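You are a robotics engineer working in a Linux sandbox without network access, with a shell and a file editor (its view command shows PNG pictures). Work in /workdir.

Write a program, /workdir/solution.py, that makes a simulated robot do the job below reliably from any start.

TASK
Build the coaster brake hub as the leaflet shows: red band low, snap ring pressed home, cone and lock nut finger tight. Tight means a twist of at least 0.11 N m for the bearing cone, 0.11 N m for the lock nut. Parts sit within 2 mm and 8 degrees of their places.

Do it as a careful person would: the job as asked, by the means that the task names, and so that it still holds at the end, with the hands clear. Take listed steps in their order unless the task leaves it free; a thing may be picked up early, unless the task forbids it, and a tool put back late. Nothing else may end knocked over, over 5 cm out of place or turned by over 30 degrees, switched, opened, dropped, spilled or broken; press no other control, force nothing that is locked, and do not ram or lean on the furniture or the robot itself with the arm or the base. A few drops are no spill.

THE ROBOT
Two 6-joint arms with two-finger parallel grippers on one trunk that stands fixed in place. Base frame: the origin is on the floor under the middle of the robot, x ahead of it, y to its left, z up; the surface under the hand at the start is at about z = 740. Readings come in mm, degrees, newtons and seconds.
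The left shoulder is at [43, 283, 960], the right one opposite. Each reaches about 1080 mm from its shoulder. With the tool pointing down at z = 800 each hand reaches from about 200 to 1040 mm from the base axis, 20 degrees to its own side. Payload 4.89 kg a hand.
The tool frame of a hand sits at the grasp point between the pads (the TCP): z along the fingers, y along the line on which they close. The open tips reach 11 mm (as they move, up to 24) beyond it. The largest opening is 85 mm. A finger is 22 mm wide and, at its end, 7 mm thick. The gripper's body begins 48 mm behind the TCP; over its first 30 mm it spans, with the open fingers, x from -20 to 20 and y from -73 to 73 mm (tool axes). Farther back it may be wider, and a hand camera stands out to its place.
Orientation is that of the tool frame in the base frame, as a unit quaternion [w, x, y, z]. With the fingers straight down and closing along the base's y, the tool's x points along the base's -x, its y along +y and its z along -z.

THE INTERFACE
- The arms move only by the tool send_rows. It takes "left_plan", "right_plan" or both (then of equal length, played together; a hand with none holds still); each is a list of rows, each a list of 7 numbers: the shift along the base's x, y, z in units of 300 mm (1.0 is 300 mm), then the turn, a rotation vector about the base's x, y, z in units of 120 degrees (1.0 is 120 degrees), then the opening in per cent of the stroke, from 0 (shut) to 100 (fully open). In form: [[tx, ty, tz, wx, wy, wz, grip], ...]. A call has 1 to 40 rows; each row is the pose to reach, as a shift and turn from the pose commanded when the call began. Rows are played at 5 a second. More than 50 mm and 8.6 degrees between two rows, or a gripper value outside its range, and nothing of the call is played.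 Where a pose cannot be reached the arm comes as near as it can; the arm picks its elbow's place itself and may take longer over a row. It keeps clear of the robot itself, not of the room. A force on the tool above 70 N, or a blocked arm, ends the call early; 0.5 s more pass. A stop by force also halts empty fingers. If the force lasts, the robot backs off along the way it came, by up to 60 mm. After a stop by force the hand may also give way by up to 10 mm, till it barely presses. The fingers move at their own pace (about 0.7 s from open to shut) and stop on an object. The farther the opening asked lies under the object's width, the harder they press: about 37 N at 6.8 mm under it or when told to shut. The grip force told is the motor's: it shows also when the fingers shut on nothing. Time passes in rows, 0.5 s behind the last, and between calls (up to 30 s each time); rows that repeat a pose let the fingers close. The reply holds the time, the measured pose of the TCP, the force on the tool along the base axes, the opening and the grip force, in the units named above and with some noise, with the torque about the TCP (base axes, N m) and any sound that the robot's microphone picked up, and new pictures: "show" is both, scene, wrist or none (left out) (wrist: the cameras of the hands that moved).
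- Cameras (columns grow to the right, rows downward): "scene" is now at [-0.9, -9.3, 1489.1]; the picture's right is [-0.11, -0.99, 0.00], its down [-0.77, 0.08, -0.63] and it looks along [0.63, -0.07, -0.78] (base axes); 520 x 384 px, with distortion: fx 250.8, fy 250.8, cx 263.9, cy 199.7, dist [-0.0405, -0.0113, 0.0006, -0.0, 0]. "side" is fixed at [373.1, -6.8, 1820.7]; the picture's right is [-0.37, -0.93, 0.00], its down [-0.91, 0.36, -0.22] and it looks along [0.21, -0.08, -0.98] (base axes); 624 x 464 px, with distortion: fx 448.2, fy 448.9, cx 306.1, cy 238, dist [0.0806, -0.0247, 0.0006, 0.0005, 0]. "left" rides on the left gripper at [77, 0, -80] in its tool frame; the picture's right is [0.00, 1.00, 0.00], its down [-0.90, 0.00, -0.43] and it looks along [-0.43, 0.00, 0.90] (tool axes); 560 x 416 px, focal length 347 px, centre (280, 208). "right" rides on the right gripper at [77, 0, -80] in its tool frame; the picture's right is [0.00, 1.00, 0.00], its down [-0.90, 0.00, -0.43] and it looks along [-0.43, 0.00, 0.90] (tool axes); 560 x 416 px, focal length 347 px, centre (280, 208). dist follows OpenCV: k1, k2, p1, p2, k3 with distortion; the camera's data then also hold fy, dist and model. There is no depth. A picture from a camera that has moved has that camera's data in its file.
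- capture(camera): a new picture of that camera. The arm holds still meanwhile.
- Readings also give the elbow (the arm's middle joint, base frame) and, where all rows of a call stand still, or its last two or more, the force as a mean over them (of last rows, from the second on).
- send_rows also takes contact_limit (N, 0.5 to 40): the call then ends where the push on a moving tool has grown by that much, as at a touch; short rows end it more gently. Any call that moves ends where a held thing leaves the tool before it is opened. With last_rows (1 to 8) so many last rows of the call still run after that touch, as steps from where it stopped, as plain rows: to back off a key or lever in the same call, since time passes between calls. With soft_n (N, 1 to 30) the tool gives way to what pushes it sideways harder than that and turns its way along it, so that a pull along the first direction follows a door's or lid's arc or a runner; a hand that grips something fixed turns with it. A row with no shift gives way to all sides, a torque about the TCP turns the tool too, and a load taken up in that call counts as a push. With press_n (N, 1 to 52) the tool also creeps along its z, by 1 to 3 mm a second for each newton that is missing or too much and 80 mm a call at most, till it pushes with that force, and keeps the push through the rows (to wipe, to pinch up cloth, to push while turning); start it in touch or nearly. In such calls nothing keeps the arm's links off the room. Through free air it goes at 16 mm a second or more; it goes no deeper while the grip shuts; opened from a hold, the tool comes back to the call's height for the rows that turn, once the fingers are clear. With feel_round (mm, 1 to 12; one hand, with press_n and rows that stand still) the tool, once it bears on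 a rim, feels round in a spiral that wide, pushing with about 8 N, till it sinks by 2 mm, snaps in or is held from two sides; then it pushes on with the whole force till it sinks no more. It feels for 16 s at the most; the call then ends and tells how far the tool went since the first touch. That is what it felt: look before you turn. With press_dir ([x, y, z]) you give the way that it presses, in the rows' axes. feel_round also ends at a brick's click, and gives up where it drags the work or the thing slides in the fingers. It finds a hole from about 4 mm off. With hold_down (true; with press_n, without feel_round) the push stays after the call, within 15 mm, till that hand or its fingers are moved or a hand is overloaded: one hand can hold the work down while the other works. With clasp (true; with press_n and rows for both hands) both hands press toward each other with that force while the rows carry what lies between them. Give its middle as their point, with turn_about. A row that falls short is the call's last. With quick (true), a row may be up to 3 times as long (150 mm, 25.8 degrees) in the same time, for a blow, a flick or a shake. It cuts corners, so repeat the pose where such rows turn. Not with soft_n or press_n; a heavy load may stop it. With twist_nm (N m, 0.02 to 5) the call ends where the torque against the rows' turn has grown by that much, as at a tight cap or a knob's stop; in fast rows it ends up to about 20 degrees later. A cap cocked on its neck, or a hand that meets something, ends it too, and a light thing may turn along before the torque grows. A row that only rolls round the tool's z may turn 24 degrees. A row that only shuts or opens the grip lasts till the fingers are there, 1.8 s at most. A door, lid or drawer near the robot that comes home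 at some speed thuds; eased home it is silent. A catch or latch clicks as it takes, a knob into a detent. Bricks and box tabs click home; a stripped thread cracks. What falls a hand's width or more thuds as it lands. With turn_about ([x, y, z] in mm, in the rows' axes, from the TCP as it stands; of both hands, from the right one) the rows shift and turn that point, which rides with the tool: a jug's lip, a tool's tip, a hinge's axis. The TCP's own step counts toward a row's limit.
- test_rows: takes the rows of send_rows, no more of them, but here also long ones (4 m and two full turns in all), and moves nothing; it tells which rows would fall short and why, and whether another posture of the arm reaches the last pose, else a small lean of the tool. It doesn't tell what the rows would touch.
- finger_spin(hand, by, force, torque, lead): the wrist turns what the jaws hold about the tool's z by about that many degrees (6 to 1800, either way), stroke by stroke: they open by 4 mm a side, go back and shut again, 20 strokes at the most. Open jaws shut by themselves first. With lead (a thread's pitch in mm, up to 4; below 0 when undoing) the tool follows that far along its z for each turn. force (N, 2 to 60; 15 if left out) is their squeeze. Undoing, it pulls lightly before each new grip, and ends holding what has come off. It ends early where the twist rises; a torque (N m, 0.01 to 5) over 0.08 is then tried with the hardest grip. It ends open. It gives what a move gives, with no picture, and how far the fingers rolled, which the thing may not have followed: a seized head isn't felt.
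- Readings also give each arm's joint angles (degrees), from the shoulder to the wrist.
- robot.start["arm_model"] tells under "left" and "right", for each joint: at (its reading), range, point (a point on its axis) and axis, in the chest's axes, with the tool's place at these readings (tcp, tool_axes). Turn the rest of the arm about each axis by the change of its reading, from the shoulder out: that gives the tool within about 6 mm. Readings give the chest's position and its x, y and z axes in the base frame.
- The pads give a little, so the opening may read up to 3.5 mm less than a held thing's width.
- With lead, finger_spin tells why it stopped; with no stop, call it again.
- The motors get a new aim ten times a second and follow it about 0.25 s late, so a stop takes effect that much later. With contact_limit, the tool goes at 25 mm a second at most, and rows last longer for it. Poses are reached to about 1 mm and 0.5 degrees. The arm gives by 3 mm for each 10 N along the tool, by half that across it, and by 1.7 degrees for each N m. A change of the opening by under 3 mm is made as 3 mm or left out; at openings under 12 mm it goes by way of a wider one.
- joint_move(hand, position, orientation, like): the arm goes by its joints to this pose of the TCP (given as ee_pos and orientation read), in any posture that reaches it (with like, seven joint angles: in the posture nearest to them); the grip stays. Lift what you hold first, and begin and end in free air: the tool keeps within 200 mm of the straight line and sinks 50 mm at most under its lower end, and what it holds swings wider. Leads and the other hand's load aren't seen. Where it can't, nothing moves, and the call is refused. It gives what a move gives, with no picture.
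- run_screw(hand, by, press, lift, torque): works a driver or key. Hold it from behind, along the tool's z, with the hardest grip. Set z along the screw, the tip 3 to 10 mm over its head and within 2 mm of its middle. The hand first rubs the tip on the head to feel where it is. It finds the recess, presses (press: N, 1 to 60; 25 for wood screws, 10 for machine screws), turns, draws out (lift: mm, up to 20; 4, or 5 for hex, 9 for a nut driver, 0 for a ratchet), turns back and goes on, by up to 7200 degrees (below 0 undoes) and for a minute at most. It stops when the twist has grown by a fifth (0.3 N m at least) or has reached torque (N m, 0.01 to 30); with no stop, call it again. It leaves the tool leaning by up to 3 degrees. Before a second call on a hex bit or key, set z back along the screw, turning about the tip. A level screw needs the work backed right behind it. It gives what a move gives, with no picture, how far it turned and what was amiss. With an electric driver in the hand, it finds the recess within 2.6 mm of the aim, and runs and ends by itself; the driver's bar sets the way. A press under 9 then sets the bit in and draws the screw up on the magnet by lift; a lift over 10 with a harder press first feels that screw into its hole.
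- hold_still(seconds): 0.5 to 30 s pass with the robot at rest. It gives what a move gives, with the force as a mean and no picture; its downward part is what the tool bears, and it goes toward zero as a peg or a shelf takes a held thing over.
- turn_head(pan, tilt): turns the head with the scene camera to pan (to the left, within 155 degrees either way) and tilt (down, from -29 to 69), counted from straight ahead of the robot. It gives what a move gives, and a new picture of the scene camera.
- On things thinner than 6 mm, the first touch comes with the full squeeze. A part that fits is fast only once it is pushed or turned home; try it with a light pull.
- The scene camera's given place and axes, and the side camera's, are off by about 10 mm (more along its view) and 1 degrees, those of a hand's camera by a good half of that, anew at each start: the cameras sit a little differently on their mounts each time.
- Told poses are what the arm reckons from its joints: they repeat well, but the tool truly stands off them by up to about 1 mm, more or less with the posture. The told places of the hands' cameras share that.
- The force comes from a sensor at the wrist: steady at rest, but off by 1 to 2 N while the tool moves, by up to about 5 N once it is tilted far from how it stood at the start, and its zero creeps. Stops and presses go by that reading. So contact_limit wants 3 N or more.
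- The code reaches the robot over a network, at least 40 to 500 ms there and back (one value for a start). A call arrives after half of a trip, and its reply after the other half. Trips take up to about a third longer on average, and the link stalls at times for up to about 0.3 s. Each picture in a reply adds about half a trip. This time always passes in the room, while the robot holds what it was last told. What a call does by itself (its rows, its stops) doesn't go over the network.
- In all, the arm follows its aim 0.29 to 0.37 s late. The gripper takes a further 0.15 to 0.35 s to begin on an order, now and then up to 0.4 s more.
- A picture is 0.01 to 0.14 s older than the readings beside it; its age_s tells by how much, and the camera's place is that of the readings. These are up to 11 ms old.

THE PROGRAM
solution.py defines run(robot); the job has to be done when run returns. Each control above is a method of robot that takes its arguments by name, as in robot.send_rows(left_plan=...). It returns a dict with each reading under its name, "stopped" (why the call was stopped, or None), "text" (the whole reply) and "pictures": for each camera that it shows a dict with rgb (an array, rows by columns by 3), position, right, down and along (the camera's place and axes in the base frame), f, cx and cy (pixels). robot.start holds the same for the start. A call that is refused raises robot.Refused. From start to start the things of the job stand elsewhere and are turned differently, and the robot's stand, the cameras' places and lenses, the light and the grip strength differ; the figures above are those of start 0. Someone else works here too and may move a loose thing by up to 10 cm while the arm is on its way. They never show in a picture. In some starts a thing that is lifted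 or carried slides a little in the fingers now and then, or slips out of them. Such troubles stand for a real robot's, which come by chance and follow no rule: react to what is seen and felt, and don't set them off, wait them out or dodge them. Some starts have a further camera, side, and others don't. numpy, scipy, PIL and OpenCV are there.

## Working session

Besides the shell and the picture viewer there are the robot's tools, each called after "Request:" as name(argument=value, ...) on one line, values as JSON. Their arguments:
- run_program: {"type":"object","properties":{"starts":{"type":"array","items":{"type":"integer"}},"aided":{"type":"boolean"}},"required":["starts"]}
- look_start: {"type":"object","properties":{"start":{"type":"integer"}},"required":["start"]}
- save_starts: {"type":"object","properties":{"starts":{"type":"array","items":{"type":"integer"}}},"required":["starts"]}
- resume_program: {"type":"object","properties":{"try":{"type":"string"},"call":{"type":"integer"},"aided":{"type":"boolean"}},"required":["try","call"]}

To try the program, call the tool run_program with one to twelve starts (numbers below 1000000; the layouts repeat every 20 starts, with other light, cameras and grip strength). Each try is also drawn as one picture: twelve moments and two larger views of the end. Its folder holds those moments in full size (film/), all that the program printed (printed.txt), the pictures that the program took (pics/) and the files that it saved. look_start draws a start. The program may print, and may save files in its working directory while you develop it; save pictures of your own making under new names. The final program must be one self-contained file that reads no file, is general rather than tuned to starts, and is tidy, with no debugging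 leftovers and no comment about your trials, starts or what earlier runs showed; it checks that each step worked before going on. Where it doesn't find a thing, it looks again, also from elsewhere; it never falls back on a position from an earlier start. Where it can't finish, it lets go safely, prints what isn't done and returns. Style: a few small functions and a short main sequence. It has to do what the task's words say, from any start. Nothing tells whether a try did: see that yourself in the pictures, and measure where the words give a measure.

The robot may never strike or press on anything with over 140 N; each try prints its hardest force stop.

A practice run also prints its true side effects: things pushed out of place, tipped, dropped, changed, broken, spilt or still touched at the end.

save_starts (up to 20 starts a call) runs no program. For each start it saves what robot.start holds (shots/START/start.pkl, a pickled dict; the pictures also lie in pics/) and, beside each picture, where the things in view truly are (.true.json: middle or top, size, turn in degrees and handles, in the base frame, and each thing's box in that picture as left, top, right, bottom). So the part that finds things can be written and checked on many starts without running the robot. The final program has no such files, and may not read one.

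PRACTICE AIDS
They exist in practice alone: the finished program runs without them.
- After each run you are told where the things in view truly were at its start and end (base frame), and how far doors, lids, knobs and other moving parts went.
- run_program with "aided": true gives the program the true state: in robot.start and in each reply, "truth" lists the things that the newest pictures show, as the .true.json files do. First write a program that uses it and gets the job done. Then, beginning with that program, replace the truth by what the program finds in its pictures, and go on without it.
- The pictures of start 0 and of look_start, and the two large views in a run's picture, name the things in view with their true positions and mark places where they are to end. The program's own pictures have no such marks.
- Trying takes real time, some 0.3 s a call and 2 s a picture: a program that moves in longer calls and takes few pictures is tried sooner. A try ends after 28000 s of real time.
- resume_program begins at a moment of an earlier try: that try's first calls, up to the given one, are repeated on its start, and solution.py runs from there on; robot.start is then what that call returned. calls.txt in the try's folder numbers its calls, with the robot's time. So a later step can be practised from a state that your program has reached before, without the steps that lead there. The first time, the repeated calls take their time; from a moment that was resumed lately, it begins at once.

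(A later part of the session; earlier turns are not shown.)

```bash
cd /workdir && cat src/c_arm.py src/d_vision.py
```

```text
# ---------------------------------------------------------------- the arms

DOWN = pose(axes=np.diag([-1.0, 1.0, -1.0]))
CAMERA = pose((77, 0, -80), np.array([[0, 1, 0], [-0.9025, 0, -0.4307], [-0.4307, 0, 0.9025]]).T)


def hand_pose(at, yaw, pitch=0.0):
    """The fingers point down; a positive pitch lifts them toward the yaw's direction, the camera trailing."""
    return pose(at) @ turn(yaw * Z) @ turn(-pitch * Y) @ DOWN


def tip_reach(width):
    """How far the finger tips lie beyond the TCP."""
    return np.sqrt(57.15 ** 2 - (width / 2 - 5) ** 2) - 32.6


@functools.lru_cache(200)
def hand_balls(width):
    """Balls (x, y, z, radius) that fill the hand, in the tool frame."""
    def fill(a, b, half, radius):
        line = np.linspace(a, b, int(np.hypot(*np.subtract(a, b)) / max(radius, 3)) + 2)
        return [(x, y, z, radius) for x in np.linspace(-half, half, int(2 * half / max(radius, 4.5)) + 1) for y, z in line]

    y, tip = width / 2, tip_reach(width)
    knuckle = (56 + 0.12 * width, -60 - 0.24 * width)
    finger = np.array(fill((y + 3.5, tip - 3.5), (y + 3.5, tip - 34), 7.5, 3.5) + fill((y + 0.5, tip - 0.5), (y + 6.5, tip - 0.5), 10, 0.5)
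                      + fill((y + 9, tip - 10), (y + 9, tip - 36), 5, 4) + fill((y + 7.5, tip - 43), (y + 25, tip - 49), 9, 7)
                      + fill((y + 11, tip - 56), (13, -78), 13, 7) + fill((y + 25, tip - 50), knuckle, 11, 8)
                      + fill(knuckle, (30, -88), 9, 10))
    palm = fill((-20, -58), (20, -58), 11, 10) + fill((-30, -80), (30, -80), 0, 20)
    wrist = [(0, 0, z, 40) for z in range(-128, -280, -25)] + [(x, y, -105, 12) for x, y in polar(26, np.arange(0, 360, 30))]
    wrist += [(x, y, z, 12) for x, y in polar(43, np.arange(90, 271, 22.5)) for z in (-90, -110, -130)]
    camera = [(83, y, -97, 18) for y in (-4, 4)] + [(x, 0, -139 + x / 2, 8) for x in (45, 55, 65)]
    return np.r_[finger, finger * [1, -1, 1, 1], palm, wrist, camera]


def clearance(points, radii, bodies, limit):
    """Per row of balls, their least gap to the table and the bodies, up to the limit."""
    bottom = points[..., 2] - radii
    gap = np.minimum(bottom.min(1) - TABLE, limit)
    for body in bodies:
        middle = body.middle
        row, ball = np.nonzero(bottom - middle[2] - abs(body.T[2, :3]) @ (body.shape.high - body.shape.middle) < gap[:, None])
        near = np.linalg.norm(points[row, ball] - middle, axis=1) - body.shape.radius - radii[ball] < gap[row]
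        if near.any():
            np.minimum.at(gap, row[near], body.distance(points[row[near], ball[near]]) - radii[ball[near]])
    return gap


class Arm:
    def __init__(self, robot, side):
        self.robot, self.side, self.sign = robot, side, 1 if side == "left" else -1
        self.mount, self.bias, self.table_tint = np.zeros(6), np.zeros(3), None
        self.read(robot.start)
        self.aim, self.opening, self.astray, self.held = self.T, 85.0, False, None

    def read(self, reply):
        w, x, y, z = reply[self.side + "_orientation"]
        self.T = pose(self.bias + reply[self.side + "_ee_pos"], Rotation.from_quat([x, y, z, w]).as_matrix())
        self.force = np.array(reply.get(self.side + "_mean force", reply[self.side + "_contact_force"]))
        self.width = reply[self.side + "_width"]
        self.reply = reply
        return reply

    def posture(self, T):
        """For a stack of tool poses: the room left to the joints' limits, the last joint's angle, and balls along the links."""
        def dot(a, b):
            return np.sum(a * b, -1)

        base, tool = np.array([60, 420 * self.sign, 960]), T[:, :3, 2]
        wrist = T[:, :3, 3] - 242 * tool - base
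        bearing = np.arctan2(wrist[:, 1], wrist[:, 0]) + self.sign * np.arcsin(134 / np.maximum(np.hypot(*wrist.T[:2]), 134))
        out = np.c_[np.cos(bearing), np.sin(bearing), 0 * bearing]
        across = np.cross(Z, out)
        link = unit(np.cross(tool, across))
        joint = wrist - 100 * link
        x, z = dot(joint, out), joint[:, 2]
        bend = np.arccos(np.clip((x * x + z * z - 425 ** 2 - 392 ** 2) / (2 * 425 * 392), -1, 1))
        shoulder = np.arctan2(x, z) - np.arctan2(392 * np.sin(bend), 425 + 392 * np.cos(bend))
        nod = np.degrees(shoulder + bend + np.arctan2(link[:, 2], dot(link, out)))
        roll = np.degrees(np.arctan2(dot(np.cross(link, T[:, :3, 0]), tool), -dot(T[:, :3, 0], link)))
        room = np.minimum.reduce([np.degrees(bend) - 14, 155 - np.degrees(bend), 215 - nod, nod + 20,
                                  68 - abs(angle(tool, across) - 90), 168 - abs(roll)])
        elbow = 425 * (np.sin(shoulder)[:, None] * out + np.cos(shoulder)[:, None] * Z)
        inward = -self.sign * across
        forearm_end = joint - 127 * inward
        lines = ((elbow + 7 * inward, forearm_end, 9), (forearm_end - 20 * inward, joint, 4), (joint - 20 * link, wrist, 4))
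        return room, roll, base + np.concatenate([np.linspace(a, b, n, axis=1) for a, b, n in lines], 1)

    def room(self, poses, bodies, width=None, held=None, limit=20.0):
        """The clearance of arm, hand and held part at each tool pose; far below zero where the arm cannot take it."""
        T, hand = np.array(poses).reshape(-1, 4, 4), hand_balls(self.opening if width is None else width)
        if held is not None:
            hand = np.r_[hand, np.pad(apply(held.T, held.shape.points[::3]), ((0, 0), (0, 1)))]
        joints, _, links = self.posture(T)
        camera = T[:, :3, :3] @ [83, 0, -97] + T[:, :3, 3]
        fine = (joints > 0) & (np.linalg.norm(links[:, :13] - camera[:, None], axis=-1).min(1) > 90)
        points = np.concatenate([hand[:, :3] @ T[fine, :3, :3].transpose(0, 2, 1) + T[fine, None, :3, 3], links[fine]], 1)
        gaps = np.full(len(T), -99.0)
        gaps[fine] = clearance(points, np.r_[hand[:, 3], np.full(links.shape[1], 50.0)], bodies, limit)
        return gaps

    def between(self, A, B, step=45.0, turn_step=8.0):
        """Poses from A (left out) to B, rolling the way that the last joint allows."""
        lean = [swing(-Z, T[:3, 2]) for T in (A, B)]
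        yaw = [heading(-(inv(s) @ T)[:3, 0]) for s, T in zip(lean, (A, B))]
        roll = self.posture(np.array([A, B]))[1]
        spin = roll[1] - roll[0] + wrap(yaw[1] - yaw[0] - roll[1] + roll[0])
        lean = [rotvec(s) for s in lean]
        count = int(max(np.linalg.norm(B[:3, 3] - A[:3, 3]) / step, 1.15 * np.hypot(spin, np.linalg.norm(lean[1] - lean[0])) / turn_step)) + 1
        return [pose(A[:3, 3] * (1 - s) + B[:3, 3] * s) @ turn(lean[0] * (1 - s) + lean[1] * s) @ hand_pose((0, 0, 0), yaw[0] + s * spin)
                for s in np.arange(1, count + 1) / count]

    def play(self, poses, **options):
        """Sends the poses as rows. Returns why the arm stopped early, or None."""
        for first in range(0, len(poses), 40):
            part = poses[first:first + 40]
            rows = [[*((T[:3, 3] - self.aim[:3, 3]) / 300).tolist(), *(rotvec(T @ inv(self.aim)) / 120).tolist(), self.opening / 0.85]
                    for T in part]
            try:
                reply = self.read(self.robot.send_rows(**{self.side + "_plan": rows}, **options))
            except self.robot.Refused as refusal:
                raise Failed("a move was refused: %s" % refusal)
            self.aim = part[-1]
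            if reply["stopped"] or "press_n" in options:
                self.aim, self.astray = self.T, True
            if reply["stopped"]:
                return reply["stopped"]
        return None

    def line(self, goal, step=45.0, rest=1, **options):
        return self.play(self.between(self.aim, goal, step) + [goal] * rest, **options)

    def go(self, goal, step=45.0):
        """A straight move through free air, corrected until the arm is there."""
        for _ in range(3):
            self.check(self.line(goal, step, rest=2))
            if self.arrived():
                return
        raise Failed("the %s arm does not reach its goal" % self.side)

    def check(self, stopped):
        if stopped:
            raise Failed("the %s arm was stopped: %s" % (self.side, stopped))

    def arrived(self):
        """After a free move: brings the reckoned aim in line with the readings."""
        shift, spin = self.T[:3, 3] - self.aim[:3, 3], rotvec(self.T @ inv(self.aim))
        there = np.linalg.norm(shift) < (0.7 if self.astray else 1.6) and np.linalg.norm(spin) < (0.25 if self.astray else 0.5)
        if not there:
            self.aim = self.T
        self.astray = False
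        return there

    def clear(self, A, B, bodies, need):
        """Whether the straight way from A to B keeps the gap that need asks for at each of its poses."""
        path = np.array(self.between(A, B, 12, 6))
        smooth = np.abs(np.diff(self.posture(path)[1])).max(initial=0) < 40
        return smooth and (self.room(path, bodies, held=self.held) >= need(path[:, :3, 3])).all()

    def route(self, goal, bodies):
        """Waypoints of a clear way to the goal, or None."""
        def ways_out(T, gap):
            """Per height: waypoints from T straight up, or first back along the tool, then maybe toward open ground."""
            inward = (np.array([520, 170 * self.sign, 0]) - T[:3, 3]) * [1, 1, 0]
            for back, pull in ((0, 0), (50, 0), (0, 0.3), (50, 0.6)):
                first = shifted(T, -back * T[:3, 2])
                way = [T, first, shifted(first, pull * inward + max(height - first[2, 3], 0) * Z)]
                if all(self.clear(A, B, bodies, lambda at: gap) for A, B in zip(way, way[1:])):
                    yield [T] + [B for A, B in zip(way, way[1:]) if np.linalg.norm(A - B) > 1]

        def need(at):
            return np.minimum.reduce([np.minimum(gap + 0.15 * np.linalg.norm(at - T[:3, 3], axis=1), 14) for T, gap in ends])

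        ends = [(T, min(0.75 * gap - 0.7, 12)) for T, gap in zip((self.aim, goal), self.room([self.aim, goal], bodies, held=self.held))]
        if ends[1][1] < -0.7:
            return None
        for height in (850, 890, 930, 980, 1040, 1100):
            for out, back in itertools.product(*(itertools.islice(ways_out(*end), 2 + 2 * (height > 950)) for end in ends)):
                if self.clear(out[-1], back[-1], bodies, need):
                    return out[1:] + back[::-1]
        return None

    def travel(self, goal, bodies):
        stops = self.route(goal, bodies)
        if stops is None:
            raise Failed("the %s arm finds no clear way" % self.side)
        self.check(self.play([T for A, B in zip([self.aim] + stops, stops) for T in self.between(A, B) + [B]] + [goal]))
        if not self.arrived():
            self.go(goal)

    def settle(self, goal):
        """Brings the tool closer over the goal than a plain move does."""
        for near_enough in (0.35, 0.45, 0.5, 0.55, 0.6, 0.7, 0.8):
            miss = (self.T - goal)[:3, 3] * [1, 1, 0]
            if np.linalg.norm(miss) < near_enough:
                break
            self.check(self.line(shifted(self.aim, -0.6 * miss)))
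        note('   settle', near_enough, (self.T - goal)[:3, 3])  #dev

    def sink(self, height, step=4.0, push=8):
        """Goes straight down to the height, or till it touches. Returns how far above that height it is."""
        stopped = self.line(shifted(self.aim, (height - self.T[2, 3]) * Z), step, contact_limit=push)
        if stopped and "left the tool" in stopped:
            self.check(stopped)
        note('   sink', (stopped or '')[30:60], '%.1f' % (self.T[2, 3] - height), self.force)  #dev
        return self.T[2, 3] - height

    def wiggle(self, centre):
        """Slides about on the rim that the tool or its load bears on, until that sinks in or is held from all sides.
        Returns whether it has sunk."""
        rim, free = self.T[2, 3], self.force[:2]
        for radius, count in ((0.9, 6), (1.8, 10), (2.7, 12)):
            blocked = 0
            for way in np.arange(count) * 360 / count:
                self.check(self.line(pose((*(centre[:2, 3] + polar(radius, way)), rim - 1.8), centre[:3, :3]), rest=2))
                note('     wiggle', radius, way, (self.T - centre)[:2, 3], '%.1f' % (self.T[2, 3] - rim), self.force)  #dev
                if self.T[2, 3] < rim - 0.8:
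                    return True
                blocked += np.linalg.norm(self.force[:2] - free) > 5
            if blocked > count / 2:
                break
        return False

    def rise(self, by, step=12.0):
        """Goes straight up with empty fingers."""
        goal = shifted(self.aim, by * Z)
        if self.line(goal, step):
            self.go(goal, step)

    def grip(self, opening):
        self.opening = float(np.clip(opening, 0, 85))
        self.play([self.aim] * 3)

    def spin(self, **options):
        reply = self.read(self.robot.finger_spin(hand=self.side, **options))
        self.aim, self.opening, self.astray = self.T, self.width, True
        return reply

    def holds(self):
        """Whether the fingers still bear on the part that they took."""
        return self.held is not None and self.width > self.opening + 3

    def photo(self):
        return View(self.robot.capture(camera=self.side)["pictures"][self.side], self)


# ---------------------------------------------------------------- pictures

FINGER = Shape((-37.5, 0, rectangle(-11.5, 11.5, -0.3, 7.5)), (-44, -6, rectangle(-9, 9, 6, 13.5)), (-80, -37, rectangle(-17, 17, 0, 36)))

# The bright flanks of the open fingers, drawn in the tool's y and z.
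FLANKS = Shape(spacing=1, painted=[(rectangle(y, y + 5.2, -26.4, 7.8), 10.9) for y in (44.2, -49.4)])


class View:
    """A hand camera's picture, placed by the arm's present estimate of the camera's mount."""

    def __init__(self, picture, arm):
        self.rgb, self.arm, self.focal = np.ascontiguousarray(picture["rgb"]), arm, picture["f"]
        self.centre = np.array([picture["cx"], picture["cy"]]) - 0.5
        self.smooth = cv2.GaussianBlur(np.float32(self.rgb), (0, 0), 0.7)
        axes = Rotation.from_matrix(np.array([picture["right"], picture["down"], picture["along"]]).T).as_matrix()
        self.told = pose(arm.bias + picture["position"], axes)
        self.tool = self.told @ inv(CAMERA)
        self.fingers = [Body("finger", self.tool @ turn(a * Z) @ pose((0, arm.width / 2, tip_reach(arm.width))), FINGER) for a in (0, 180)]
        self.place(arm.mount)

    def place(self, mount):
        self.T = self.told @ pose(mount[:3]) @ turn(mount[3:])
        self.eye = self.T[:3, 3]

    def project(self, points):
        p = (points - self.eye) @ self.T[:3, :3]
        return p[..., :2] / np.maximum(p[..., 2:], 1) * self.focal + self.centre

    def rays(self, pixels):
        flat = (pixels - self.centre) / self.focal
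        return unit(flat @ self.T[:3, :2].T + self.T[:3, 2])

    def inside(self, pixels, margin=2):
        return ((pixels > margin) & (pixels < np.array(self.rgb.shape[1::-1]) - 1 - margin)).all(-1)

    def tints(self):
        red, green, blue = np.moveaxis(np.log(self.smooth + 4), -1, 0)
        return np.stack([red - green, blue - green, green], -1)

    def materials(self):
        """Per material, how likely each pixel shows it."""
        tints = self.tints() - self.arm.table_tint
        odds = {name: sum((1 + np.sum(((tints - np.float32(mid)) / np.float32(spread)) ** 2, -1) / 6) ** -4.5 / np.float32(np.prod(spread))
                          for mid, spread in modes) for name, modes in COLOURS.items()}
        total = sum(odds.values())
        return {name: value / total for name, value in odds.items()}

    def open_to_view(self, bodies):
        """1 for the pixels that show neither the fingers nor one of the bodies; boards and base plate count as ground."""
        mask = np.zeros(self.rgb.shape[:2], np.uint8)
        for body in (*self.fingers, *bodies):
            depth = (body.middle - self.eye) @ self.T[:3, 2]
            if body.kind not in SEATS and depth > 20 and self.inside(self.project(body.middle), -1.5 * self.focal * body.shape.radius / depth):
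                body.paint(mask, self.project, 6.5 if body.kind == "fixture" else -1e9)
        return np.float32(1 - cv2.dilate(mask, np.ones((3, 3))))


def ray_gaps(a, b, pixels_a, pixels_b):
    """By how many pixels matched rays of two views miss each other, and how far off they meet."""
    u, v, base = a.rays(pixels_a), b.rays(pixels_b), b.eye - a.eye
    normal = np.cross(u, v)
    size = np.linalg.norm(normal, axis=1) + 1e-9
    depths = np.array([np.sum(np.cross(base, w) * normal, 1) / size ** 2 for w in (v, u)])
    return normal @ base / size * a.focal / np.hypot(*depths), depths


def match_features(views):
    sift, matcher, found = cv2.SIFT_create(1500, contrastThreshold=0.006, enable_precise_upscale=True), cv2.BFMatcher(), []
    for view in views:
        mask = np.full(view.rgb.shape[:2], 255, np.uint8)
        mask[245:, :185] = mask[245:, 375:] = 0
        keys, codes = sift.detectAndCompute(cv2.cvtColor(view.rgb, cv2.COLOR_RGB2GRAY), mask)
        found.append((view, np.array([key.pt for key in keys]), codes))
    pairs = []
    for (a, at_a, codes_a), (b, at_b, codes_b) in itertools.combinations([f for f in found if len(f[1]) > 2], 2):
        good = [(m.queryIdx, m.trainIdx) for m, n in matcher.knnMatch(codes_a, codes_b, k=2) if m.distance < 0.72 * n.distance]
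        if len(good) > 8:
            u, v = at_a[[i for i, _ in good]], at_b[[j for _, j in good]]
            gaps, depths = ray_gaps(a, b, u, v)
            height = a.eye[2] + a.rays(u)[:, 2] * depths[0]
            keep = np.flatnonzero((abs(gaps) < 30) & (depths.min(0) > 90) & (depths.max(0) < 900) & (height > TABLE - 60))
            keep = keep[np.argsort(u[keep, 0])][::len(keep) // 120 + 1]
            if len(keep) > 6:
                pairs.append((a, b, u[keep], v[keep]))
    return pairs


def table_tint(views):
    """The commonest greenish tint in the pictures."""
    tints = np.concatenate([view.tints()[:240:4, ::4].reshape(-1, 3) for view in views])
    tints = tints[(tints[:, :2] < -0.02).all(1)]
    middle = np.median(tints, 0)
    for reach in (0.1, 0.06, 0.04):
        middle = np.median(tints[np.linalg.norm((tints - middle)[:, :2], axis=1) < reach], 0)
    return middle


def calibrate(arm, views):
    """Finds how the camera truly sits on the hand, from what its pictures have in common and from the open fingers in them."""
    def misses(mount):
        for view in views:
            view.place(mount)
        return np.concatenate([ray_gaps(*pair)[0] for pair in pairs])

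    def anchored(spin):
        return np.r_[apply(inv(CAMERA) @ frame, FLANKS.middle) - apply(turn(spin), seen), spin]

    pairs, still, frame = match_features(views), copy.copy(views[0]), pose(axes=np.array([Y, Z, X]).T)
    if len(pairs) < 6:
        raise Failed("the %s camera sees too little to be calibrated" % arm.side)
    for scale in (4, 1.2, 0.4):
        arm.mount = least_squares(misses, arm.mount, loss="cauchy", f_scale=scale, x_scale=[1, 1, 1, 0.15, 0.15, 0.15]).x
    still.smooth, still.fingers = np.mean([view.smooth for view in views], 0), []
    for _ in range(2):
        still.place(arm.mount)
        flanks = [Body("flanks", still.tool @ pose(at) @ frame, FLANKS) for at in (0 * X, X * 2, -X * 2, Z * 2, -Z * 2)]
        best = max(flanks, key=lambda body: fit(body, [still], freedom([4, 4, 4], [0, 0, 0])))
        seen = apply(inv(still.T), best.middle)
        arm.mount = anchored(least_squares(lambda spin: misses(anchored(spin)), arm.mount[3:], loss="cauchy", f_scale=0.4).x)
    arm.table_tint = table_tint(views)
    return np.median(abs(misses(arm.mount)))


def sample(image, pixels):
    flat = np.float32(pixels).reshape(-1, pixels.shape[-2], 2)
    return cv2.remap(image, flat, None, cv2.INTER_LINEAR, borderMode=cv2.BORDER_REPLICATE).reshape(pixels.shape[:-1] + image.shape[2:])


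def seen_edges(body, view, others=()):
    """The points and tangents, in the body's own frame, of the edges that the view shows."""
    points, tangents = body.shape.edges(apply(inv(body.T), view.eye))
    world = apply(body.T, points)
    keep = view.inside(view.project(world), 4) & (world[:, 2] > TABLE - 3)
    for cover in (body, *view.fingers, *others):
        keep[keep] = ~cover.hides(world[keep], view.eye)
    return points[keep], tangents[keep]


def edge_offsets(view, points, tangents, reach):
    """For edge points: the picture's normal, how far along it a contrast lies (pixels), and how strong that is."""
    at = view.project(points)
    along = unit(view.project(points + 0.2 * tangents) - at)
    normal = along[:, ::-1] * [1, -1]
    steps = np.arange(-reach - 1, reach + 1.01, 0.5)
    line = at[:, None] + steps[:, None] * normal[:, None]
    colours = sum(sample(view.smooth, line + k * along[:, None]) for k in (-1.2, 0, 1.2)) / 3
    slope = np.linalg.norm(colours[:, 2:] - colours[:, :-2], axis=-1) / (colours.mean((1, 2))[:, None] + 30)
    left, mid, right = slope[:, :-2], slope[:, 1:-1], slope[:, 2:]
    merit = np.sqrt(mid) * ((mid >= left) & (mid > right)) * np.exp(-0.5 * (steps[2:-2] / reach) ** 2)
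    best = np.arange(len(at)), merit.argmax(1)
    fine = 0.25 * (left[best] - right[best]) / np.minimum(left[best] - 2 * mid[best] + right[best], -1e-6)
    return normal, steps[2:-2][best[1]] + np.clip(fine, -0.5, 0.5), np.clip((mid[best] * (merit[best] > 0) - 0.04) / 0.12, 0, 1)


def freedom(shift, spin, axes=np.eye(3)):
    """The motions that a fit may make: the spread of shifts along, and of turns about, the axes."""
    moves = np.zeros((6, 6))
    moves[:3, :3], moves[3:, 3:] = axes * shift, axes * spin
    return moves


def fit(body, views, moves, others=(), reaches=(8, 5, 3, 2, 1.5)):
    """Moves the body until its edges lie on those in the pictures. Returns the share of them that do."""
    start, pivot, x, share = body.T, body.middle, np.zeros(6), 0.0
    for reach in reaches:
        edges = [(view, *seen_edges(body, view, others)) for view in views]
        edges = [edge for edge in edges if len(edge[1])]
        if not edges:
            return 0.0
        for _ in range(3):
            rows = []
            for view, points, tangents in edges:
                points = apply(body.T, points)
                normal, offset, strength = edge_offsets(view, points, tangents @ body.T[:3, :3].T, reach)
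                local = (points - view.eye) @ view.T[:3, :3]
                pull = np.c_[normal, -np.sum(normal * local[:, :2], 1) / local[:, 2]] @ view.T[:3, :3].T * (view.focal / local[:, 2:])
                rows.append(np.c_[pull, np.radians(np.cross(points - body.middle, pull)), offset, strength])
            rows = np.concatenate(rows)
            J, offset, strength, step = rows[:, :6] @ moves, rows[:, 6], rows[:, 7], np.zeros(6)
            for _ in range(4):
                weight = 0.5 * strength / (1 + ((offset - J @ step) / (0.35 * reach)) ** 2) ** 2 * 1.5 / reach
                step = np.linalg.solve(J.T * weight @ J + np.eye(6), J.T @ (weight * offset) - x)
            x = x + step
            body.T = pose((moves @ x)[:3]) @ turn((moves @ x)[3:], pivot) @ start
            share = np.mean(strength * np.exp(-0.5 * ((offset - J @ step) / 0.8) ** 2))
    return share
```

```bash
cd /workdir && cat src/e_find.py src/f_plan.py
```

```text
# ---------------------------------------------------------------- finding things

CELL = 3.0
GRID = np.stack(np.meshgrid(np.arange(240, 1080, CELL), np.arange(-660, 660, CELL), [TABLE]), -1)[:, :, 0]


def ground(points, bodies):
    """The points, moved to the height of the table, board or base plate under them."""
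    height = np.full(points.shape[:-1], TABLE)
    for body in bodies:
        if body.kind in GROUND:
            top = body.shape.layers[0]
            height[top.distance(apply(inv(body.T), points) * [1, 1, 0] + Z) < 0] = TABLE + top.z1
    return np.concatenate([points[..., :2], height[..., None]], -1)


def mosaic(views, material, points, known=()):
    """How much the views agree that they show the material at the points."""
    total, count = 0, 0.3
    for view in views:
        pixels, free = view.project(points), view.open_to_view(known)
        weight = view.inside(pixels) * (np.linalg.norm(points - view.eye, axis=-1) < 580)
        total, count = total + weight * sample(view.materials[material] * free, pixels), count + weight * sample(free, pixels)
    return np.float32(total / count)


def contrast_kernel(mask, band):
    """Weights that take the mean inside the mask, less the mean of a band around it."""
    rim = cv2.dilate(mask, cv2.getStructuringElement(cv2.MORPH_ELLIPSE, (2 * band + 1,) * 2)) - mask
    return np.float32(mask / max(mask.sum(), 1) - rim / max(rim.sum(), 1))


def match_flat(layers, yaws):
    """The best poses on the table for flat outlines, each given with a mosaic that it should stand out in."""
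    found = []
    for yaw in yaws:
        score = 0
        for image, outlines, band in layers:
            half = int(max(abs(outline).max() for outline in outlines) * 1.42 / CELL) + band + 1
            mask = np.zeros((2 * half + 1,) * 2, np.uint8)
            for outline in outlines:
                cv2.fillPoly(mask, [np.int32((outline @ turn(yaw * Z)[:2, :2].T / CELL + half) * 16)], 1, shift=4)
            score = score + cv2.filter2D(image, -1, contrast_kernel(mask, band), borderType=cv2.BORDER_CONSTANT)
        found.append((score.max(), pose(GRID.reshape(-1, 3)[score.argmax()]) @ turn(yaw * Z)))
    return max(found, key=lambda item: item[0])


def find_table(views):
    """Per cell of the grid, how far inside the table top it lies."""
    green = cv2.morphologyEx(np.uint8(mosaic(views, "table", GRID) > 0.6), cv2.MORPH_OPEN, np.ones((7, 7)))
    if not green.any():
        raise Failed("the table is not to be seen")
    top = cv2.fillConvexPoly(np.zeros_like(green), cv2.convexHull(cv2.findNonZero(green)), 1)
    return cv2.distanceTransform(np.pad(top, 1), cv2.DIST_L2, 3)[1:-1, 1:-1] * CELL


def find_furniture(views, table):
    """The two boards, the fixture and the leaflet."""
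    flat, yaws, found = freedom([3, 3, 0], [0, 0, 3]), range(0, 360, 4), []
    wood, steel = mosaic(views, "wood", GRID + 12 * Z), mosaic(views, "steel", GRID + 25 * Z)
    for kind, seats in SEATS.items():
        outlines = [SHAPES[part].layers[-1].loops[0] + at[:2] for part, at, _ in seats if part not in METALS]
        board = Body(kind, match_flat([(wood, SHAPES[kind].layers[0].loops, 4), (steel / 2, outlines, 2)], yaws)[1])
        fit(board, views, flat)
        wood[board.distance(GRID + 6 * Z) < 0] = 0
        found.append(board)
    steel = mosaic(views, "steel", GRID + 33 * Z) * (ground(GRID, found)[..., 2] == TABLE) * (table > 0)
    found.append(Body("fixture", match_flat([(steel, [circle(20), np.array(ARM_OUTLINE)], 3)], yaws)[1]))
    fit(found[-1], views, flat)
    paper = mosaic(views, "steel", GRID + 3 * Z, found) * (GRID[..., 0] > found[-1].T[0, 3] + 50)
    front = match_flat([(paper, [rectangle(0, 60, -210, 210)], 5), (-paper, [rectangle(-20, 0, -210, 210)], 1)], range(-40, 41, 2))[1]
    found.append(Body("leaflet", front @ turn(90 * X)))
    return found


@functools.lru_cache(None)
def rests(kind, tilt):
    """The poses in which a part may rest at that tilt, its middle over the origin."""
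    shape, found = SHAPES[kind], []
    spins = range(0, 360, 45 if tilt else 15) if kind == "brake shoe" else PHASES.get(kind, [0])
    yaws = range(0, 180 if tilt == 90 and kind not in ONE_WAY else 360, 45 if tilt in LEANING[kind] else 20) if tilt % 180 else [0]
    for yaw, spin in itertools.product(yaws, spins):
        T = turn(yaw * Z) @ turn(tilt * Y) @ turn(spin * Z)
        found.append(shifted(T, -apply(T, shape.middle) * [1, 1, 0] - apply(T, shape.points)[:, 2].min() * Z))
    return found


class Patch:
    """The part of a view around a point, at about a millimetre to the pixel, as evidence for a material."""

    def __init__(self, view, centre, radius, material, known):
        self.view, self.size = view, 2 * int(radius) + 1
        self.scale = (centre - view.eye) @ view.T[:3, 2] / view.focal
        self.corner = view.project(centre) - int(radius) / self.scale
        free, warp = view.open_to_view(known), np.c_[np.eye(2), -self.corner] * self.scale
        self.free, self.evidence = (cv2.warpAffine(cv2.GaussianBlur(image, (0, 0), 0.3 / self.scale), warp, (self.size,) * 2)
                                    for image in (free, free * view.materials[material]))

    def project(self, points):
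        return (self.view.project(points) - self.corner) * self.scale

    def rate(self, body, shifts):
        """For shifts of the body: how well its silhouette stands out, and how much of it can be seen."""
        mask = body.paint(np.zeros((self.size,) * 2, np.uint8), self.project)
        left, top, width, height = cv2.boundingRect(mask)
        mask = np.pad(mask[top:top + height, left:left + width], 4)
        at = self.project(body.middle + shifts) - self.project(body.middle) + [left - 4, top - 4]
        return [sample(cv2.filter2D(image, -1, kernel, anchor=(0, 0), borderType=cv2.BORDER_CONSTANT), at)
                for image, kernel in ((self.evidence, contrast_kernel(mask, 4)), (self.free, np.float32(mask / max(mask.sum(), 1))))]


def patches(views, kind, centre, reach, known):
    """Patches of the nearest views that show the place."""
    views = [view for view in views if view.inside(view.project(centre), 5) and 60 < (centre - view.eye) @ view.T[:3, 2] < 520]
    views = sorted(views, key=lambda view: np.linalg.norm(centre - view.eye))[:7]
    return [Patch(view, centre, 1.3 * (SHAPES[kind].radius + reach) + 8, METALS.get(kind, "steel"), known) for view in views]


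def standing_out(body, near, shifts=np.zeros((1, 3))):
    contrast, seen = np.sum([patch.rate(body, shifts) for patch in near], 0)
    return contrast / np.maximum(seen, 0.4 + 0.2 * len(near))


def evidence(body, views, known):
    """How well the views show the body's place, and how well the body stands out there."""
    near = patches(views, body.kind, body.middle, 3, known)
    if not near:
        return 0, 0
    shifts = np.array([(x, y, 0) for x in range(-3, 4) for y in range(-3, 4)])
    return sum(patch.rate(body, shifts)[1][24] for patch in near), standing_out(body, near, shifts).max()


def missing(body, views, known):
    seen, contrast = evidence(body, views, known)
    body.last = (seen, contrast)  #dev
    return seen > 0.7 and contrast < 0.2


def band_share(shell, views):
    """How much of the place where the shell should have its band is red."""
    band, reds = apply(shell.T, np.c_[circle(21.6), np.full(60, 25)]), [0]
    for view in views:
        seen = band[~shell.hides(band, view.eye)]
        if len(seen):
            tint = sample(view.tints() - view.arm.table_tint, view.project(seen))
            reds.extend((tint[:, 0] > 0.4) & (tint[:, 1] > -0.15))
    return np.mean(reds)


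def fit_resting(body, views, known, propped):
    """Fits a part that rests flat or, if propped, leans on something. A shoe on its side may also have rolled."""
    moves, reaches = freedom([3, 3, 3 * propped], [6 * propped, 6 * propped, 8]), (5, 3, 2, 1.5)
    if body.kind == "brake shoe" and abs(body.T[2, 2]) < 0.5:
        rolling, floor = moves.copy(), body.lowest
        rolling[2, 2], rolling[3:, 3] = 2, 15 * body.T[:3, 2]
        fit(body, views, rolling, known, reaches)
        body.T = shifted(body.T, (floor - body.lowest) * Z)
    share, points = fit(body, views, moves, known, reaches), apply(body.T, body.shape.points)
    sunk = ground(points, known)[:, 2].min() - body.lowest
    if sunk > 0.3:
        body.T = shifted(body.T, sunk * Z)
        return fit(body, views, freedom([3, 3, 0], [0, 0, 8]), known, reaches)
    return share


def recognise(kind, views, centre, known, reach=10, guess=None):
    """The part near a place, in the pose that suits the views best, and how well it does (about 1.4 if it is there)."""
    near = patches(views, kind, centre, reach, known)
    if not near:
        return None, 0
    views, steps = [patch.view for patch in near], np.arange(-reach, reach + 0.1)
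    base, places = ground(centre, known), ground(centre + np.array([(x, y, 0) for x in steps for y in steps]), known)
    guesses = []
    for tilt in (0, *LEANING[kind], *LYING.get(kind, ())):
        scores = [(standing_out(Body(kind, shifted(T, base)), near, places - base), T) for T in rests(kind, tilt)]
        for score, T in sorted(scores, key=lambda item: -item[0].max())[:3]:
            guesses.append((score.max(), shifted(T, places[score.argmax()]), tilt in LEANING[kind], 0))
    least, found = max(score for score, *_ in guesses) - 0.2, []
    if guess is not None:
        on_pedestal = guess[2, 2] > 0.999 and guess[2, 3] > base[2] + 4
        guesses += [(1, guess @ turn(spin * Z), False, 0.04 + 0.1 * on_pedestal) for spin in PHASES.get(kind, [0])] + [(1, guess, True, 0.04)]
    for score, T, propped, bonus in guesses:
        if score > least:
            body = Body(kind, T)
            merit = fit_resting(body, views, known, propped) + standing_out(body, near)[0] + bonus
            merit += 0.3 * band_share(body, views) if kind == "hub shell" else 0
            tilt = angle(body.T[:3, 2], Z)
            found.append((body, merit - 0.14 * propped - 0.3 * (propped and tilt < 3) + 0.04 * (tilt < 1)))
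    found.sort(key=lambda item: -item[1]); found[0][0].alts = found  #dev
    return max(found, key=lambda item: item[1])


def shining_through(body, views, others):
    """The share of the other bodies' edges that are to be seen although the body should hide them."""
    shares = [0.25] * 5
    for other in others:
        if other.distance(apply(body.T, body.shape.points)).min() < 20:
            rest, other = [cover for cover in others if cover is not other], Body(other.kind, other.T, other.shape)
            fit(other, views, freedom([0.5, 0.5, 0.5], [0, 0, 0]), rest, (3, 2, 1.5))
            for view in views:
                points, tangents = seen_edges(other, view, rest)
                hidden = body.hides(apply(other.T, points), view.eye)
                if hidden.any():
                    _, offset, strength = edge_offsets(view, apply(other.T, points[hidden]), tangents[hidden] @ other.T[:3, :3].T, 1.5)
                    shares.extend(strength * np.exp(-0.5 * (offset / 0.8) ** 2))
    return np.mean(shares)


def fit_spin(body, views, known, spins):
    """Turns the driver or the sprocket about its axis by the one of the spins at which the views show its keys."""
    seen = Body(body.kind, body.T)
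    fit(seen, views, freedom([2, 2, 1], [0, 0, 0]), known)
    trials = [Body(body.kind, seen.T @ turn(spin * Z), KEYS[body.kind]) for spin in spins]
    shares = [fit(trial, views, freedom([0.3, 0.3, 0.3], [0, 0, 1.5]), known, (2, 1.5)) for trial in trials]
    note('   spins', np.sort(shares)[::-1][:4], np.median(shares), heading(trials[np.argmax(shares)].T[:3, 0]))  #dev
    body.T = body.T @ turn(heading((inv(body.T) @ trials[np.argmax(shares)].T)[:3, 0]) * Z)


def search(kind, views, known, table):
    """Looks for a part all over the table."""
    shape = SHAPES[kind]
    points, size = ground(GRID, known) + min(shape.middle[2], 15) * Z, min(shape.radius, 25) / CELL
    image = mosaic(views, METALS.get(kind, "steel"), points, known) * (table > 6)
    peaks = cv2.GaussianBlur(image, (0, 0), 0.5 * size) - cv2.GaussianBlur(image, (0, 0), 1.3 * size)
    if len(LEANING[kind]) > 1:
        outline = Body(kind, np.eye(4)).paint(np.zeros((31, 31), np.uint8), lambda p: p[:, :2] / CELL + 15)
        peaks = np.maximum(peaks, cv2.filter2D(image, -1, contrast_kernel(outline, 2)))
    found, top = [(None, 0)], max(peaks.max(), 0.1)
    while peaks.max() > 0.25 * top and len(found) < 9 and found[-1][1] < 1.2:
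        centre = points.reshape(-1, 3)[peaks.argmax()]
        peaks[np.linalg.norm(points - centre, axis=-1) < shape.radius + 12] = 0
        found.append(recognise(kind, views, centre, known, 8 + int(0.25 * shape.radius)))
    return max(found, key=lambda item: item[1])


# ---------------------------------------------------------------- grasps

PITCHES = np.array([14, 28, 42, 52, 64, 77, 90, 135])


class Grasp:
    """A tool pose in a part's frame, the jaws closing along the part's y."""

    def __init__(self, T, width, pitch, side, merit):
        self.T, self.width, self.pitch, self.side, self.merit = T, width, pitch, side, merit


@functools.lru_cache(None)
def grasps(kind):
    """The grasps in which only the pads meet the part, the firmest first."""
    found = []
    for (width, x, low, high), pitch, side in itertools.product(GRIPS[kind], np.r_[0, PITCHES, -PITCHES], (0, 4, -4, 7.5, -7.5)):
        tip, hand = tip_reach(width), hand_balls(width + 3)
        for z, yaw in itertools.product({high - 1.5, (low + high) / 2 if high - low > 7 else high - 1.5}, (0, 180) if x else (0,)):
            firmest = 0
            for depth in (1.5, 2.5, 3.5, 5, 7, 10, 14):
                T = hand_pose((x, 0, z), yaw, pitch) @ pose((side, 0, depth - tip))
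                line = apply(inv(T), np.linspace((x, 0, low), (x, 0, high), 40))
                margin = np.minimum(11 - abs(line[:, 0]), tip - line[:, 2])
                covered = np.mean(margin > 0.8) * (high - low)
                firm = min(covered / min(high - low, 12), 1) + min(margin.max(), 4.5) / 4.5
                if covered > 1.9 and firm > firmest + 0.03 and (SHAPES[kind].distance(apply(T, hand[:, :3])) - hand[:, 3]).min() > 0.7:
                    found.append(Grasp(T, width, pitch, side, firm - abs(pitch) / 45 - 0.3 * (pitch > 0) - 0.005 * depth))
                    firmest = firm
    return sorted(found, key=lambda grasp: -grasp.merit)


def rate(arm, poses, bodies, width, enough):
    """Up to 2 for tool poses with enough room, for the fingers to open and on the way up, and with an easy posture.
    Far below zero for impossible ones."""
    skew = abs(poses[:, 2, 1])
    room = np.where((skew < min(skew.min() + 0.03, 0.3)) & (poses[:, 2, 2] < -0.15), float(enough), 0)
    for height, opening in ((0, width + 2 * enough), (0, width), (15, width + 2 * enough), (45, width + 2 * enough)):
        fine = room > 0.3
        if not fine.any():
            return np.full(len(poses), -99.0)
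        room[fine] = np.minimum(room[fine], arm.room(pose(height * Z) @ poses[fine], bodies, opening, limit=enough))
    joints, roll, _ = arm.posture(poses)
    ease = np.minimum(joints, 30) / 60 + 0.5 - abs(roll) / 500 - np.maximum(-arm.sign * poses[:, 1, 3], 0) / 800
    level = np.maximum(angle(poses[:, :3, 2], -Z) - 48, 0) / 15
    return np.where(room > 0.3, room / enough + ease - level - 8 * skew, -99)


class Way:
    """How an arm is to carry a part: the grasp, the part's pose in the tool frame, and its poses at the start and the goal."""

    def __init__(self, arm, grasp, held, start, goal):
        self.arm, self.grasp, self.held, self.start, self.goal = arm, grasp, held, start, goal


def plan(arms, part, goals, bodies, steepest=180):
    """The best way to carry the part to one of the goals, or None."""
    spins = np.array([turn(a * Z) for a in SPINS.get(part.kind, np.arange(0, 360, 15))])
    starts = [part.T]
    if part.kind not in ONE_WAY and part.T[2, 2] < 0.5:
        starts.append(part.T @ turn(180 * X, part.shape.middle))
    if len(spins) == 24 and part.T[2, 2] < 0.999:
        starts = [T @ turn(heading(T[2, :2]) * Z) for T in starts]
    best, top = None, -50
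    for grasp in [grasp for grasp in grasps(part.kind) if abs(grasp.pitch) < steepest]:
        if grasp.merit + 4 < top + 0.15:
            break
        for arm, start in itertools.product(arms, starts):
            at_start = grasp.merit + rate(arm, start @ spins @ grasp.T, bodies, grasp.width, 4.5)
            for k in np.argsort(-at_start)[:2]:
                if at_start[k] + 2 > top:
                    merit = at_start[k] + rate(arm, np.array(goals) @ spins[k] @ grasp.T, bodies, grasp.width, 1.5)
                    if merit.max() > top:
                        top, best = merit.max(), Way(arm, grasp, inv(spins[k] @ grasp.T), start, goals[merit.argmax()])
    return best
```

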